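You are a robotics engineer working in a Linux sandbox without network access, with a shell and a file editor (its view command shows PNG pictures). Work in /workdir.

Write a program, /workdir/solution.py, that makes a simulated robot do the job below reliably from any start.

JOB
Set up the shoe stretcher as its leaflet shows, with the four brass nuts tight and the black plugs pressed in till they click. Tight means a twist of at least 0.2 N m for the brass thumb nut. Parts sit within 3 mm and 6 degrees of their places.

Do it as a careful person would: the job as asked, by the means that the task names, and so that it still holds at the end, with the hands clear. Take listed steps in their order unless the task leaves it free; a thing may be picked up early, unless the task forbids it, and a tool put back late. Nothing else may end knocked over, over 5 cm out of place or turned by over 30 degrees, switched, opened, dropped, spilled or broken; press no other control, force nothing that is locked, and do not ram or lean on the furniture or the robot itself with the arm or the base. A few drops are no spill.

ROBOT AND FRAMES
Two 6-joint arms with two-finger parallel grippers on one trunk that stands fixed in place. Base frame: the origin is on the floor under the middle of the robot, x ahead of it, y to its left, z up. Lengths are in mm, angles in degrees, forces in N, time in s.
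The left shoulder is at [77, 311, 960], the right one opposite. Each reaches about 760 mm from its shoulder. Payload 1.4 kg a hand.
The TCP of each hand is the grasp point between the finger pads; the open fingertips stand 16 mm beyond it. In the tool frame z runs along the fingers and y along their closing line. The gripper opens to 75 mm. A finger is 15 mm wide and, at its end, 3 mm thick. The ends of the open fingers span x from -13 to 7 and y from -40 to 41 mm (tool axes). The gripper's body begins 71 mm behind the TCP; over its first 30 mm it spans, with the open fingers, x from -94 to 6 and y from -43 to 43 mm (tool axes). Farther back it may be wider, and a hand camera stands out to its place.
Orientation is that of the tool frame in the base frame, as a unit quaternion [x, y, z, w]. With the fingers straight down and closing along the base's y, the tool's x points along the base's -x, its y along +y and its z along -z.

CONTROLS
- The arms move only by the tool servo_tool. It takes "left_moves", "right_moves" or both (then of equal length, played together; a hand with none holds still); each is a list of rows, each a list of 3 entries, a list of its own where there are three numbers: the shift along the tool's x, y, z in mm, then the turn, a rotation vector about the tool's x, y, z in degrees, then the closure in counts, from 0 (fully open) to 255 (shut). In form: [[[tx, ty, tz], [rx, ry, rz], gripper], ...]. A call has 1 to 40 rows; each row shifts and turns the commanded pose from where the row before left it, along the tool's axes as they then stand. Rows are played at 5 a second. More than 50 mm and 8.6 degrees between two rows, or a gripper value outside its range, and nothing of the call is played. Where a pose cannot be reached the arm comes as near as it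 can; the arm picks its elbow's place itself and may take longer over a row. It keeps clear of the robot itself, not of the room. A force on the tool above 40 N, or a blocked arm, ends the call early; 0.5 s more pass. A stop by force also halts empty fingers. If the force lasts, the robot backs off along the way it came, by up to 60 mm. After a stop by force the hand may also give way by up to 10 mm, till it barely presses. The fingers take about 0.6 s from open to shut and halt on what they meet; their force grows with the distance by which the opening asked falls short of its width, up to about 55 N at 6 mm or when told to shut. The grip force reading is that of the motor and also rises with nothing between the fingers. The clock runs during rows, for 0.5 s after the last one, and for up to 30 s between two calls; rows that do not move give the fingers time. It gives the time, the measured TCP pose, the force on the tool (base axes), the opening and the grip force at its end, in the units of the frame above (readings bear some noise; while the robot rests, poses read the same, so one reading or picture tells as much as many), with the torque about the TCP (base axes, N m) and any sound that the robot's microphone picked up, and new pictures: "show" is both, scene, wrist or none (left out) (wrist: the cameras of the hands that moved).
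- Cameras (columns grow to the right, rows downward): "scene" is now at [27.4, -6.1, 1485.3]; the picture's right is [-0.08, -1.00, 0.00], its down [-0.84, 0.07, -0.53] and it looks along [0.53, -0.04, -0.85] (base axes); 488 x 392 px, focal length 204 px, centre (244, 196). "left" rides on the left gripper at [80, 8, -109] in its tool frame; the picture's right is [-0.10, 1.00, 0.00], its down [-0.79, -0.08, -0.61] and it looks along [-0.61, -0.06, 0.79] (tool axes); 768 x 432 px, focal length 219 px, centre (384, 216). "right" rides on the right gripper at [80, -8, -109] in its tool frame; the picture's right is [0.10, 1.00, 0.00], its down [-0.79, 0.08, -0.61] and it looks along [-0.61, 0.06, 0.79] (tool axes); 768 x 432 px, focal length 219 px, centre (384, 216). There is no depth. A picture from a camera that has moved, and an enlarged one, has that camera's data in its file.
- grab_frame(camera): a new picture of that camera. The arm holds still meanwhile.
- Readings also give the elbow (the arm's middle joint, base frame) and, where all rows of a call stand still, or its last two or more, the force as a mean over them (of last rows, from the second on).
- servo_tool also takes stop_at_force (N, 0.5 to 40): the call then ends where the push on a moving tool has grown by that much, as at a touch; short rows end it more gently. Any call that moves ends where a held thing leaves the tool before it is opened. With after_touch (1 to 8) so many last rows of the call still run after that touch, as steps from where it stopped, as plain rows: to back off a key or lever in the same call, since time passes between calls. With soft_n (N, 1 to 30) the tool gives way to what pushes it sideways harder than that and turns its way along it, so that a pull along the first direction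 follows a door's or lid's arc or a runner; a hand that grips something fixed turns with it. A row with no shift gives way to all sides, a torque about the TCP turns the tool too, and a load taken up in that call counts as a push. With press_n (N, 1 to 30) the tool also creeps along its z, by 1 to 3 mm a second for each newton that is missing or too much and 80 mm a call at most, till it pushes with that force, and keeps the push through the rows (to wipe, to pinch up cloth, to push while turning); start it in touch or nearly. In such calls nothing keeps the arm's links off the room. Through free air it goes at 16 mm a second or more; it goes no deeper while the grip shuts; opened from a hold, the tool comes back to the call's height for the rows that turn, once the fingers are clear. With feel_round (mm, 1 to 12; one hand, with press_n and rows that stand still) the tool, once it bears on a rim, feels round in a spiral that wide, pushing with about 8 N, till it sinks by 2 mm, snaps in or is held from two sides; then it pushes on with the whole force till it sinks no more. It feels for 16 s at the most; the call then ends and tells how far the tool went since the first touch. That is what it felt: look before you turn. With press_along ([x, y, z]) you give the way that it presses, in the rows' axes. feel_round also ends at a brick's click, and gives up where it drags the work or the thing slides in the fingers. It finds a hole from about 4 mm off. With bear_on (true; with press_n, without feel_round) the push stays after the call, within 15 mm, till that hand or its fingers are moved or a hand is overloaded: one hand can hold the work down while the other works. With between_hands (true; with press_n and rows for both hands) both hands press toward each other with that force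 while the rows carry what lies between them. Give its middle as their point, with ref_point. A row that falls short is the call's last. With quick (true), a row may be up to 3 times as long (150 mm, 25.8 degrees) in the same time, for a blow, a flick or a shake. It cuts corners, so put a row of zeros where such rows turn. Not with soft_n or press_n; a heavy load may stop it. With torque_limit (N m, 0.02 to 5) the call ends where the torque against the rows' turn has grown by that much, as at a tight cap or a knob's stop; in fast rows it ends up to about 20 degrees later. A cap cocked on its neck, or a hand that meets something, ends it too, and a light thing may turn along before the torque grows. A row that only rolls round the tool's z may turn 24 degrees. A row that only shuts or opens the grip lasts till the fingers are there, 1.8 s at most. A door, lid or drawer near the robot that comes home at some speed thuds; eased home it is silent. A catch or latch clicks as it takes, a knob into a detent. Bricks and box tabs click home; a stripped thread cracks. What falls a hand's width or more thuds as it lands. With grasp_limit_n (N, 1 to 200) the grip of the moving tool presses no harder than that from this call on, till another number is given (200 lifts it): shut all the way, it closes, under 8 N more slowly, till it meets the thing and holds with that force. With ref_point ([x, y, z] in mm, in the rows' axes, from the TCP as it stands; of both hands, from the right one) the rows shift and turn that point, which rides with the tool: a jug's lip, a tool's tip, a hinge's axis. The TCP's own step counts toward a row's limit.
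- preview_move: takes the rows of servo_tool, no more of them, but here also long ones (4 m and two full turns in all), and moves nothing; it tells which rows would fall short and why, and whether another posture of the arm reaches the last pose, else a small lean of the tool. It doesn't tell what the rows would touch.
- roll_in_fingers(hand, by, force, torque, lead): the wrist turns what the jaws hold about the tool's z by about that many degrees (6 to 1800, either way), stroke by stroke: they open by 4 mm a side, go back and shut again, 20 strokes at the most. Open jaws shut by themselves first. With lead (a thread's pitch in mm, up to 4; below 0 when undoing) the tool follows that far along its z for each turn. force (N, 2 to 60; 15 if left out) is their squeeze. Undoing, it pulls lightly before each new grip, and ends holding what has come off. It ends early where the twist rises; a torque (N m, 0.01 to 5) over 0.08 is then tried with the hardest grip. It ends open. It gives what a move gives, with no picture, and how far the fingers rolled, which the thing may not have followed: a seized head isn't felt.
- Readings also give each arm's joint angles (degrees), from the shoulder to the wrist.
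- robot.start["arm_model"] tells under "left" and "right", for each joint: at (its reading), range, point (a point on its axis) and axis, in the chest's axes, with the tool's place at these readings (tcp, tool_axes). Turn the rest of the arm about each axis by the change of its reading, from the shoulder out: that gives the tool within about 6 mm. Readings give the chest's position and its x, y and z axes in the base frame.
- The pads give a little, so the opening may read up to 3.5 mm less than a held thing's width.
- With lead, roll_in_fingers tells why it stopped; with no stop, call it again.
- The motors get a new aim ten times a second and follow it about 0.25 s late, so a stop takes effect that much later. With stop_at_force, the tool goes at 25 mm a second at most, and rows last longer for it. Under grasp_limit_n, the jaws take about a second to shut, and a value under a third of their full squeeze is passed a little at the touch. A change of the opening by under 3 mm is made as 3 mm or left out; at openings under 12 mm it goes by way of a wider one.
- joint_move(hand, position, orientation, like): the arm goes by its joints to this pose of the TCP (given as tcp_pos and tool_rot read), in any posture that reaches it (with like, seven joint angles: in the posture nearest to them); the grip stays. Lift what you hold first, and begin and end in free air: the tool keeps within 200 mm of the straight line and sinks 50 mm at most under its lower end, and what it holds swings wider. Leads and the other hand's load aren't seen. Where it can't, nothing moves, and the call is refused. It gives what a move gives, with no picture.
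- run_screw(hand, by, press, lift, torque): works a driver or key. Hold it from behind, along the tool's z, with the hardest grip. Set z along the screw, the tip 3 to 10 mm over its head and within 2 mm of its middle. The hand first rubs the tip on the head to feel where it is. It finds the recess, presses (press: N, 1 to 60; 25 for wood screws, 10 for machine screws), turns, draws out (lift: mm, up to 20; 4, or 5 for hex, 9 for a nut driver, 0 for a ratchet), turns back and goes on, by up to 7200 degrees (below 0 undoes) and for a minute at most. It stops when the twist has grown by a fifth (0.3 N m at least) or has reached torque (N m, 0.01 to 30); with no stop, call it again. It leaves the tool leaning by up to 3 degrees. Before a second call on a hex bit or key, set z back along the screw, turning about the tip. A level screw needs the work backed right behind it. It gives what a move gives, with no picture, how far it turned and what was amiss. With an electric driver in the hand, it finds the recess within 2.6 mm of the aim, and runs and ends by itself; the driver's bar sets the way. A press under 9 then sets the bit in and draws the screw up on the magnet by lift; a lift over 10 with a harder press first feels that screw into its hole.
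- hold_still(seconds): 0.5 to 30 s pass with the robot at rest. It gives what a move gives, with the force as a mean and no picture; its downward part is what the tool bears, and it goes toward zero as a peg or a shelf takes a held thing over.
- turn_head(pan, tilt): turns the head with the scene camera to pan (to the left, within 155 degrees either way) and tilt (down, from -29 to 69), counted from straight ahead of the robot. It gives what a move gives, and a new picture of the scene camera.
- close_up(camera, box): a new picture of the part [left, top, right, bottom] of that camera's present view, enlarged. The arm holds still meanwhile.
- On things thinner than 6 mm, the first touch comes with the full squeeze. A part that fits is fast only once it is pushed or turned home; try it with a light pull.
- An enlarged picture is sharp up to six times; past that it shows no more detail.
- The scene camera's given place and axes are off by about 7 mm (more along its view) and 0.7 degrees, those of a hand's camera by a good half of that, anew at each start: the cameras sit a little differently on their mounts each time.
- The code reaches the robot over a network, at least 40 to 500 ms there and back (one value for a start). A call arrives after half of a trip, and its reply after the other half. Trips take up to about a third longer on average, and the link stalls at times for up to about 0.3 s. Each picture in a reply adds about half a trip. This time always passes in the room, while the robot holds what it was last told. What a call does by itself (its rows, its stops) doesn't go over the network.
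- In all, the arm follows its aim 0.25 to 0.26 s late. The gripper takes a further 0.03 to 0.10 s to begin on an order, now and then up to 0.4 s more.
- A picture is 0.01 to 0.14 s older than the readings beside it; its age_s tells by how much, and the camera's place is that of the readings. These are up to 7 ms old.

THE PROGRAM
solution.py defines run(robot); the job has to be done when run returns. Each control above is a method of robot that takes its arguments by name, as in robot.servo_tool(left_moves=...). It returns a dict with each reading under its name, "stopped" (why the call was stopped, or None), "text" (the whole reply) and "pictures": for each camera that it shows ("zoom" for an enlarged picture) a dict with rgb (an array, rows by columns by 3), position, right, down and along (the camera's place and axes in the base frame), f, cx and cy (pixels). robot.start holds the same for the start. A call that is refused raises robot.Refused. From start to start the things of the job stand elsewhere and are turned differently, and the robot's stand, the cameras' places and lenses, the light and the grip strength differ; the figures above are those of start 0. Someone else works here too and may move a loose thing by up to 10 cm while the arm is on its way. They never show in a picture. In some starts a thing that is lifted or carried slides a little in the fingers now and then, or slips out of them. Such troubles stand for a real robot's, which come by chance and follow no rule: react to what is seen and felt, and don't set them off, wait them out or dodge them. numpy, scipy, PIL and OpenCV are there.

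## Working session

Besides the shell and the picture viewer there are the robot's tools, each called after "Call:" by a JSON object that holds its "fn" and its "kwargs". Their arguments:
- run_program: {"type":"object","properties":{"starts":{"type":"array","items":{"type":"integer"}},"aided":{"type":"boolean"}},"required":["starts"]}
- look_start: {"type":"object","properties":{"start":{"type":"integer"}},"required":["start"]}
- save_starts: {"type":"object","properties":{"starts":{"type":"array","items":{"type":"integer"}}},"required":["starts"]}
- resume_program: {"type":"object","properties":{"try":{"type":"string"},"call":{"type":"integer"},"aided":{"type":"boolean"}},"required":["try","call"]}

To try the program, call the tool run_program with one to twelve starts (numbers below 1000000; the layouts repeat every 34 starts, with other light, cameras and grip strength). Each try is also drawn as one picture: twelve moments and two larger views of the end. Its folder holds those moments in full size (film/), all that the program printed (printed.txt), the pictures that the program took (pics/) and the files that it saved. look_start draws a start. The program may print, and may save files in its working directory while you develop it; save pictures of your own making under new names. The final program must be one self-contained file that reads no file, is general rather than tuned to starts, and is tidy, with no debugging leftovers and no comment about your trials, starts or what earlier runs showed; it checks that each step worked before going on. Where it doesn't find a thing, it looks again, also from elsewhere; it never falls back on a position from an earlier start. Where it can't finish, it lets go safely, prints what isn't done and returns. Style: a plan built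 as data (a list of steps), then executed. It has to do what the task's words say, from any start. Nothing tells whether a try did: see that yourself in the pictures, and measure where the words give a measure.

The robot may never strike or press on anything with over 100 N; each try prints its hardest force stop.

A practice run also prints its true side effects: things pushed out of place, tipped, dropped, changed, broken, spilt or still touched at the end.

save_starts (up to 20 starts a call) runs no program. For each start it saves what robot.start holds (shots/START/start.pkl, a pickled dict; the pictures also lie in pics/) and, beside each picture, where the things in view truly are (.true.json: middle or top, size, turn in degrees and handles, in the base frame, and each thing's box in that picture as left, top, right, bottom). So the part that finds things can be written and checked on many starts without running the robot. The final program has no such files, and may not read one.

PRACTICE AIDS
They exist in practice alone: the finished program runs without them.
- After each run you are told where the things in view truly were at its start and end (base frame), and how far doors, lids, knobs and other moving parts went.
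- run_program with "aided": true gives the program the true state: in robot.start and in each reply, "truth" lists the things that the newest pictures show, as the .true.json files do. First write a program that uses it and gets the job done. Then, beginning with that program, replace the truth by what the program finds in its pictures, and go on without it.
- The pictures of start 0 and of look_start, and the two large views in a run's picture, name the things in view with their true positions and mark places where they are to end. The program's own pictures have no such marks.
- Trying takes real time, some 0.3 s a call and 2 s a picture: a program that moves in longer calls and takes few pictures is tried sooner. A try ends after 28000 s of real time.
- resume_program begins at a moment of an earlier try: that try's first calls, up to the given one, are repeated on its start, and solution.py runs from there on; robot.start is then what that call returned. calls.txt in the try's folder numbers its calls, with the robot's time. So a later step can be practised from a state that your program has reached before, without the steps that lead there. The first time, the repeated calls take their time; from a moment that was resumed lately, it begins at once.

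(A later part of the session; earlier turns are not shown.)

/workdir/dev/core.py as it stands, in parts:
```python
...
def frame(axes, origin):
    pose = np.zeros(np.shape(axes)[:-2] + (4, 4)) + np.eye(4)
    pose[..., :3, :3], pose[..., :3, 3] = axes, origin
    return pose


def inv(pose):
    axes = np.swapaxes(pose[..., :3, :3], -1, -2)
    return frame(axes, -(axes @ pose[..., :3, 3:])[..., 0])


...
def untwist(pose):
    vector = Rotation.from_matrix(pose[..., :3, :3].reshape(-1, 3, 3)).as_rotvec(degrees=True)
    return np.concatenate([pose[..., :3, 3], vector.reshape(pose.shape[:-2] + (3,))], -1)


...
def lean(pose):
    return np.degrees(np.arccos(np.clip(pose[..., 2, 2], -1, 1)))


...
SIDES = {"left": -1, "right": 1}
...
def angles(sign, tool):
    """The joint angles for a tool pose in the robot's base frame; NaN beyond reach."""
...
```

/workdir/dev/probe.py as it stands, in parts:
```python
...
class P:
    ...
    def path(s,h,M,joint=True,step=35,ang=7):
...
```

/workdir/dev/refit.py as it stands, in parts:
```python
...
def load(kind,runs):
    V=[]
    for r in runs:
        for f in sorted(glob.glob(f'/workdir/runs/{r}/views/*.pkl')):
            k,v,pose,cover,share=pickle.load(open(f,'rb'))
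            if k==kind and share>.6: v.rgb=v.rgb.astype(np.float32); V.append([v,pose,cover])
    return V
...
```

View /workdir/v/m.png

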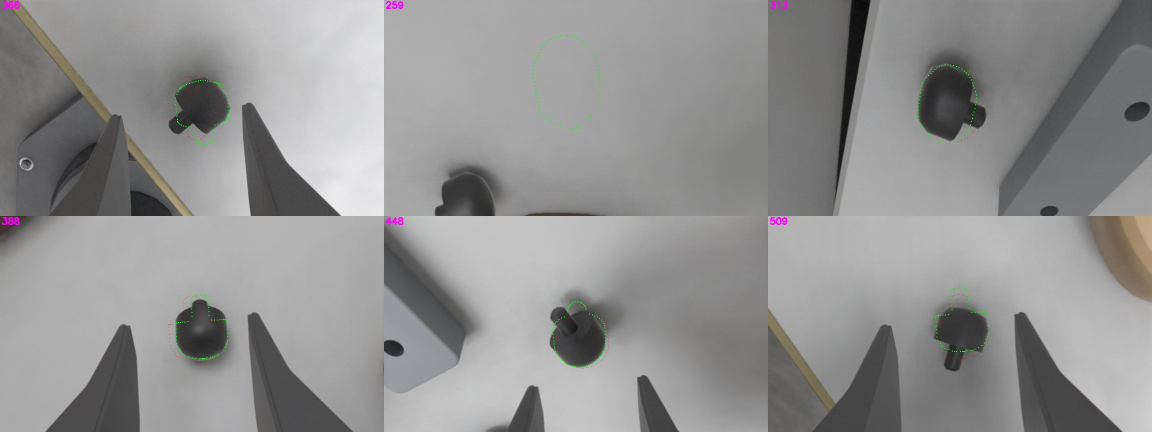

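```bash
cd /workdir/runs; for s in 0 2 4 5 9 10; do echo == $s; grep -E " in \[|fitted plug|standing|push|heard|   !" 049_start$s/notes.txt | grep -v -E "torque grew|left the tool" | awk '{ if ($2=="push") {printf " p%s:%s", $3, $0~/x/?"":""; n=split($0,a,/[][]/); split(a[2],b," "); split(a[4],c," "); printf "%s/%s",b[3],c[3]} else if ($2=="in") {printf "\n%s",substr($0,1,45)} else if ($2=="standing") {printf " | %s",substr($0,14,24)} else if ($2=="+") printf " SNAP"; else if ($2=="!") printf " STOP" }'; echo; done; sed -n '/^37[2-9] /p;/^38[0-8] /p' 049_start5/notes.txt | cut -c1-120
```

```text
== 0

307 in [-0.7 -0.7  2.9  0.   0.3  0.1] [-4.9  | 0.86 [0.7 1.4 0.2] p8:-2.2/7.5 p14:-4.5/13.4 STOP SNAP
347 in [-0.1  0.1  3.3  0.2  0.1  0. ] [-8.5  | 0.89 [-0.8  0.6  0. ] p8:-0.2/6.7 p14:-3./12.2 STOP SNAP
== 2

339 in [-0.  -0.2  2.1 -0.4  0.3 -0.1] [ 0.7  | 1.00 [ 2.4 -1.9  0.8] p8:-1.8/6.4 p14:-4.6/12.7 p18:-6.9/16.9 p21:-7.8/19. SNAP p24:-11./22.4
390 in [-1.  -0.5  2.2 -0.3 -0.   0.1] [-1.3  | 1.00 [ 0.  -0.1  0.2] p8:0.4/7.9 p14:-1.1/11.9 SNAP p18:-2.9/18.
437 in [0.2 0.9 0.7 0.1 0.6 0. ] [0.4 0.8 3.9 | 0.98 [ 1.1 -0.2  0.2] p8:-2./6.4 p14:-4.5/12.6 SNAP p18:-6.8/17.
473 in [-0.9 -0.3  1.9 -0.   0.2  0. ] [-2.   | 1.00 [ 0.2 -0.5  0.1] p8:0.8/8.2 p14:-1./12.7 SNAP p18:-2.4/16.5 STOP
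== 4

316 in [ 0.2 -0.9  5.7 -0.2  0.2  0.1] [-7.5  | 1.00 [ 0.1 -1.1  0.4] p8:0.5/8. SNAP p14:-1.4/15.7
365 in [ 0.5 -1.4  2.6 -0.   0.1  0. ] [-4.8  | 0.98 [-0.8  0.1  0.1] p8:-0.1/9.3 SNAP p14:-2.5/15.3
421 in [ 0.4 -0.4  4.2 -0.3  0.3 -0.1] [-5.6  | 1.00 [-0.4 -1.1  0.6] p8:0.5/7.7 SNAP p14:-1.8/14.9
472 in [ 0.  -0.6  2.9 -0.1  0.   0. ] [ 0.1  | 0.99 [ 0.  -0.1  0.5] p8:0.6/6. p14:-1.2/12.1 SNAP p18:-2.9/16.3
== 5

295 in [-1.3 -0.1  6.1 -0.2  1.1 -0.3] [-10.5 | 0.97 [-0.8 -1.6  0. ] p8:0.6/7.1 p14:-1.3/12.3 SNAP p18:-3.1/16.5
343 in [-0.1  0.8  5.1 -0.   0.3  0.2] [-3.9  | 1.00 [-0.5 -0.1  0. ] p8:-0./5.7 p14:-2./12.5 SNAP p18:-4.2/16.6
== 9

343 in [ 0.7  0.8  1.9 -0.1  0.1  0. ] [1.  0 | 0.86 [-1.6 -0.7 -0.3] p8:-2.9/6.4 p14:-10.4/14.6 STOP | 0.79 [-1.6 -0.1 -0.7] p8:-3./9.5 p14:-5.4/12.1 STOP | 0.79 [-0.9 -0.2 -0.3] p8:-1.3/5.8 STOP | 0.82 [1.2 0.6 0.9] p8:-1.3/7.3 SNAP p14:-5.2/13.1
424 in [-0.5  1.8  3.8  0.2  0.6  0.1] [-11.3 | 0.86 [0.5 0.9 0.6] p8:-0.5/6.8 p14:-2.8/12.9 STOP SNAP
475 in [-0.2  0.3  3.4  0.1 -0.2  0. ] [-2.1  | 0.90 [0.8 2.2 0.1] p8:-2.5/9.1 p14:-4.9/14. SNAP p18:-6.8/16.1
563 in [ 1.5  0.4  2.7  0.1  0.5 -0. ] [-5.5  | 0.96 [-1.4  0.9  0.1] p8:-0.2/6.8 p14:-2.9/11.2 p18:-4.9/15.5 SNAP p21:-8./19.
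== 10

397 in [-0.9  0.3  3.1  0.2  0.5 -0.1] [0.9 1 | 1.00 [ 0.3 -0.   0.4] p8:1./6. p14:-0.6/12.3 SNAP p18:-2.2/16.4
446 in [0.3 0.1 3.3 0.2 0.1 0.1] [-8.  -4.    | 0.99 [1.2 1.5 0.2] p8:0.7/5.6 p14:-1.4/13. SNAP p18:-3.2/17.2
480 in [ 0.3 -1.   5.1  0.1  0.2  0.1] [-0.9  | 0.89 [ 0.4 -0.6  0.3] p8:0.9/7.5 p14:-0.4/12.5 SNAP p18:-2./16.2
556 in [ 2.1 -0.8  4.2 -0.   0.5 -0.1] [-4.8  | 0.98 [-1.  -0.6 -0.1] p8:0.9/6.6 SNAP p14:-1.8/14.5
372 loose plug 1.00 0.00 [ 0.1  1.5 -0.4 -0.   0.1 -1.3]
372 route plug left 7.56 2.73 1.20 False False
374 sink [-0.4 -0.8 -1.9] [0. 0. 0.]
375 sink [-1.4 -2.7 -0.4] [-0.5  0.1 -1. ]
377 sink [-0.4 -0.9 -0.5] [-1.6  0.2 -1.2]
378 touched 20.60
379 gripped 20.00 22.10
381 held plug 0.41 0.00 [ 0.3  0.9  0.1 -0.7  0.2 -0.2]
381 held plug 0.51 0.00 [-1.   1.2  1.6 -1.3  0.2 -3.8]
381 set down 0.23 4.83 [ -26.  196. -120.]
383 laid [ 4.  -0.2  3.2  0.2  0.4 -0. ] [0.6 0.1 5.8]
385 route plug left 2.10 0.53 1.20 True True
388 loose plug 0.60 0.00 [ 0.3 -2.3 -0.5 -0.  -0.  -1.2]
388 TROUBLE stand a plug in the outer toe half (left stretcher) the plug is not where it was
```

```bash
cd /workdir/runs; python3 - <<'E'
import sys,pickle,re; sys.path.insert(0,'/workdir/dev')
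from core import *
np.set_printoptions(precision=1,suppress=True,linewidth=220)
for s in (0,2,9):
    L={l['n']:l for l in pickle.load(open(f'049_start{s}/log.pkl','rb'))}
    for line in open(f'049_start{s}/notes.txt'):
        w=line.split()
        if w[1]=='push' and int(w[2])>8 or w[1]=='!' and ('blocked' in line or '40 N' in line):
            l=L[int(w[0])]; h='left' if 'left_moves' in l['kw'] else 'right'; m=frame(Rotation.from_quat(l[h+'_tool_rot']).as_matrix(),l[h+'_tcp_pos']); d=untwist(inv(m)@l['cmd'][h])
            print(s,*w[:3],h[0],'tilt %.0f'%(180-lean(m)),'err %.0f mm %.1f deg'%(np.linalg.norm(d[:3]),np.linalg.norm(d[3:])),angles(SIDES[h],l['cmd'][h])-l['q'][h],np.array(l[h+'_force']),l['q'][h].round(),l.get('heard',''))
E
```

```text
0 325 push 14 l tilt 32 err 106 mm 17.3 deg [-0.   5.8  3.4  8.1 -0.3 -0.3] [-1.1  0.6 13.8] [29. 61. 55. 32. 96. 10.] 
0 326 ! servo_tool l tilt 33 err 144 mm 24.1 deg [-0.   7.5  4.8 11.7 -0.3 -0.8] [ 0.2 -0.9  2.5] [29. 61. 54. 32. 96. 10.] snap
0 358 push 14 r tilt 29 err 95 mm 15.4 deg [-0.   5.5  3.2  6.6 -0.1  0.4] [ 0.2 -0.8 12.7] [24. 59. 56. 35. 85. -9.] 
0 359 ! servo_tool r tilt 30 err 131 mm 21.7 deg [ 0.1  7.3  4.7  9.6 -0.4  0.7] [-0.8 -1.1  2.6] [24. 59. 56. 35. 85. -9.] snap
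2 352 push 14 l tilt 15 err 65 mm 10.0 deg [ 0.1  4.8  2.6  2.5 -0.2 -0. ] [ 1.4 -0.5 12.7] [34. 58. 55. 52. 94. 34.] 
2 353 push 18 l tilt 15 err 85 mm 13.1 deg [ 0.   6.2  3.8  3.1 -0.4  0.1] [ 3.  -2.7 18.3] [34. 58. 55. 52. 94. 34.] 
2 354 push 21 l tilt 15 err 99 mm 15.4 deg [ 0.   7.5  4.1  3.8 -0.3  0. ] [-1.4  1.9 19. ] [34. 58. 55. 52. 94. 34.] 
2 355 push 24 l tilt 14 err 111 mm 17.3 deg [ 0.1  8.3  4.8  4.2 -0.4 -0. ] [-0.1 -0.7 22.9] [34. 58. 56. 52. 94. 34.] snap
2 401 push 14 r tilt 10 err 55 mm 7.4 deg [ 0.   4.6  2.5  0.3 -0.1 -0. ] [-1.8 -2.4 12.6] [ 28.  57.  57.  63. 100.  75.] 
2 402 push 18 r tilt 10 err 70 mm 9.6 deg [ 0.   5.9  3.1  0.6 -0.1  0. ] [ 4.5  1.4 17.6] [ 28.  57.  57.  63. 100.  75.] snap
2 450 push 14 l tilt 12 err 54 mm 8.0 deg [-0.1  4.4  2.5  1.2  0.  -0.1] [ 2.7 -1.5 12.4] [29. 53. 65. 50. 90. 14.] 
2 451 push 18 l tilt 12 err 71 mm 10.6 deg [ 0.1  5.8  3.1  1.6 -0.   0.1] [-0.9 -0.1 16.4] [29. 53. 65. 50. 90. 14.] snap
2 486 push 14 r tilt 10 err 49 mm 7.0 deg [-0.   4.3  2.4  0.3 -0.1  0. ] [-1.1 -0.7 13.5] [ 23.  49.  73.  55. 100.  70.] 
2 487 push 18 r tilt 10 err 65 mm 9.3 deg [-0.   5.6  3.   0.7 -0.2  0. ] [ 1.6 -0.1 17.3] [23. 49. 73. 55. 99. 70.] snap
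2 821 ! servo_tool r tilt 26 err 16 mm 0.8 deg [-0.7  3.8  0.8 -4.7  0.   0. ] [-1.   2.2  3.5] [ 17.  26. 146.  20. 113. -58.] 
9 356 push 14 l tilt 32 err 100 mm 16.4 deg [-0.   5.7  3.   7.5 -1.9 -0.3] [ 5.2 -3.9 14.6] [ 31.  61.  55.  35. 106.  23.] 
9 357 ! servo_tool l tilt 31 err 134 mm 22.7 deg [ 0.   7.5  4.6 10.1 -3.4 -0.5] [-1.4  1.  -0.1] [ 31.  61.  55.  37. 106.  23.] 
9 368 push 14 l tilt 34 err 108 mm 17.9 deg [ 0.   5.7  3.5  8.4 -2.2 -0.3] [-2.1  2.3 12.8] [ 31.  61.  55.  33. 106.  23.] 
9 369 ! servo_tool l tilt 35 err 147 mm 25.0 deg [ 0.   7.9  4.7 12.  -3.3 -0.4] [-0.8  1.5  3.8] [ 31.  61.  55.  33. 106.  23.] 
9 388 ! servo_tool l tilt 36 err 114 mm 19.0 deg [ 0.   6.   3.7  9.  -2.5 -0.1] [-1.9  0.8  3.2] [ 31.  61.  53.  33. 106.  23.] 
9 401 push 14 l tilt 35 err 107 mm 17.7 deg [ 0.   5.7  3.3  8.5 -1.8 -0.4] [ 2.7 -2.1 12.7] [ 31.  61.  54.  34. 106.  23.] snap
9 439 push 14 r tilt 33 err 100 mm 16.2 deg [-0.   5.4  3.4  7.2  0.1  0.6] [ 0.8 -0.2 13.2] [ 23.  58.  58.  33.  79. -17.] 
9 440 ! servo_tool r tilt 33 err 134 mm 22.5 deg [ 0.1  7.7  4.2 10.3 -0.2  1.1] [-2.2 -0.8  3.9] [ 23.  58.  58.  32.  79. -17.] snap
9 489 push 14 l tilt 26 err 91 mm 14.9 deg [-0.1  5.4  3.2  6.3  1.  -0.2] [ 1.8 -1.6 13. ] [ 23.  60.  54.  41.  85. -10.] 
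9 490 push 18 l tilt 25 err 118 mm 19.8 deg [-0.2  7.1  4.2  8.5  1.1 -0.1] [ 0.1  0.7 15.9] [ 23.  60.  55.  41.  85. -10.] snap
9 576 push 14 r tilt 26 err 82 mm 13.3 deg [0.1 5.1 3.2 4.8 0.6 0.6] [-2.5 -1.1 11.9] [ 18.  58.  57.  44.  74. -38.] 
9 577 push 18 r tilt 26 err 107 mm 17.5 deg [0.1 6.4 4.6 6.2 0.8 0.8] [-2.  -0.3 16. ] [ 17.  58.  56.  45.  74. -38.] 
9 578 push 21 r tilt 26 err 122 mm 20.4 deg [-0.1  7.7  4.9  7.6  1.   0.8] [ 1.6  0.8 19.5] [ 18.  59.  56.  45.  74. -37.] snap
```

```bash
cd /workdir/runs
python3 - <<'E'
import re,glob,collections,numpy as np
np.set_printoptions(precision=1,suppress=True,linewidth=220)
for key in ("fitted","held","loose"):
  Z=collections.defaultdict(list)
  for f in sorted(glob.glob('049_*/notes.txt')):
    for l in open(f):
        m=re.match(r'\d+ %s ([a-z ]*?) ([\d.]+) ([\d.]+) ([\d.]+ )?\[(.*)\]'%key,l)
        if m: Z[m[1].replace("left ","").replace("right ","")].append([float(m[2]),*map(float,m[5].split())])
  for k,v in Z.items():
    v=np.array(v); print(key,k,len(v),"share",(100*np.sort(v[:,0])[:5]).astype(int),"lo",v[:,1:].min(0),"hi",v[:,1:].max(0))
P=collections.Counter()
for f in sorted(glob.glob('049_*/notes.txt')):
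    n=0
    for l in open(f):
        if ' peck ' in l: n+=1
        if 'STEP' in l and n: P[n]+=1; n=0
print(sorted(P.items()))
E
grep -h "STEP" 049_*/notes.txt | awk '{print $NF}' | sort -n | tail -5 | xargs;  grep -h -E " down [2-9]" 049_*/notes.txt | wc -l; grep -h wind 049_*/notes.txt | awk '{printf "%s ",$3}'
```

```text
fitted heel riser 16 share [76 76 77 77 77] lo [-1.4 -1.3  1.  -0.2 -0.5 -0.6] hi [0.7 0.7 2.4 0.5 0.1 0.7]
fitted wedge 16 share [55 63 63 63 67] lo [-1.1 -1.5  0.1 -0.5 -0.8 -0.3] hi [ 1.7  1.7  2.7  0.8 -0.   0.5]
fitted inner toe 14 share [85 87 90 91 93] lo [-1.6 -2.1  1.  -2.7 -0.8 -0.8] hi [1.3 1.1 3.4 0.7 0.3 0.9]
fitted outer toe 12 share [71 74 74 75 75] lo [-0.8 -1.9 -0.5 -0.4 -0.3 -0.6] hi [1.3 0.9 2.8 0.5 0.4 1. ]
fitted plug 20 share [66 76 79 80 85] lo [-0.6 -1.2 -0.5 -0.5 -0.   0. ] hi [0.9 1.9 2.5 0.4 1.1 0. ]
fitted instep block 8 share [71 75 75 77 78] lo [-0.7 -0.6  1.2 -0.3 -0.3 -0.5] hi [1.5 0.9 2.4 0.5 1.2 0.7]
fitted heel block 8 share [75 91 93 93 95] lo [-1.2 -0.7  2.1 -0.4 -0.3 -0.2] hi [0.8 0.8 3.5 0.1 0.7 0.4]
fitted nut 42 share [91 91 92 92 92] lo [-1.6 -1.  -4.7 -1.  -1.8  0. ] hi [2.  2.2 2.9 0.9 0.8 0. ]
held heel riser 36 share [92 93 96 97 98] lo [-1.3 -0.7 -0.5 -0.2 -0.5 -0.5] hi [0.9 0.3 0.7 0.9 0.4 0.6]
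held wedge 43 share [56 56 65 67 68] lo [-1.2 -0.6 -1.7 -1.  -2.2 -1.8] hi [2.  0.5 1.7 0.8 0.9 1.7]
held inner toe 32 share [49 87 87 88 88] lo [ -1.3  -0.6  -2.8  -3.4 -10.4  -1. ] hi [2.  0.4 1.7 2.3 1.5 0.6]
held outer toe 30 share [83 85 85 86 87] lo [-1.1 -1.  -2.  -2.7 -5.  -0.4] hi [3.2 1.4 0.9 0.3 0.9 8.1]
held plug 56 share [41 51 67 72 89] lo [-1.5 -0.4 -0.3 -1.3 -1.3 -3.8] hi [3.1 1.2 2.6 1.2 1.7 1.5]
held instep block 25 share [54 57 64 71 72] lo [-0.9 -0.6 -2.5 -1.4 -2.6 -0.6] hi [1.9 0.5 1.4 0.9 1.6 1.2]
held heel block 19 share [87 87 87 89 90] lo [-2.1 -0.4 -0.6 -0.7 -0.8 -0.2] hi [1.2 0.3 1.2 2.  3.9 0.6]
held nut 28 share [91 91 93 94 94] lo [-0.3 -0.2 -2.6 -0.8 -0.7 -1. ] hi [3.2 0.4 1.7 0.6 2.3 0.6]
loose heel riser 21 share [11 82 85 86 95] lo [-2.3 -1.9 -0.3 -0.2 -0.4 -9.5] hi [3.9 5.9 1.6 0.2 0.2 0.5]
loose wedge 25 share [73 74 74 77 77] lo [-3.3 -3.4 -3.6 -1.3 -0.1 -0.5] hi [2.5 3.9 1.  0.3 0.2 0.8]
loose inner toe 17 share [92 95 95 96 96] lo [-3.  -3.8 -1.1 -0.3 -0.4 -1. ] hi [0.8 3.5 1.9 0.3 0.1 0.5]
loose outer toe 15 share [97 97 97 97 98] lo [-1.2 -3.9 -1.1 -0.5 -0.2 -0.9] hi [1.7 3.7 1.4 0.3 0.1 0.2]
loose plug 52 share [ 0 30 35 41 41] lo [ -3.3  -2.9  -2.3   0.   -0.1 -23.4] hi [2.5 3.5 1.1 0.  0.1 8.1]
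loose instep block 15 share [90 91 96 97 97] lo [-3.7 -4.3 -1.4 -0.3 -0.4 -1. ] hi [4.7 2.2 0.5 0.3 0.8 0.8]
loose heel block 11 share [ 0 98 99 99 99] lo [-0.8 -1.7 -0.6 -0.3 -0.2 -0.6] hi [4.1 2.8 0.8 0.3 0.5 0.3]
loose nut 20 share [81 91 91 92 92] lo [-2.4 -2.2 -6.1  0.  -0.1  0. ] hi [ 1.4  2.4 -0.6  0.2  0.1  0. ]
[(1, 32), (2, 37), (3, 18), (4, 8), (5, 7), (6, 3), (7, 2), (11, 1)]
15 15 15 16 16
0
0.46 0.59 0.36 0.41 0.43 0.56 0.65 0.39 0.48 0.51 0.63 0.45 0.48 0.51 0.56 0.62 0.53 0.58 0.70 0.39 0.48 0.52 0.61 0.43 0.51 0.60 0.45 0.53 0.60 0.38 0.55 0.58 0.76 0.47 0.51 0.65 0.44 0.48 0.57 0.71 0.43 0.43 0.49 0.52 0.54 0.68 0.47 0.54 0.48 0.36 0.56 0.70 0.49 0.53 0.65 
```

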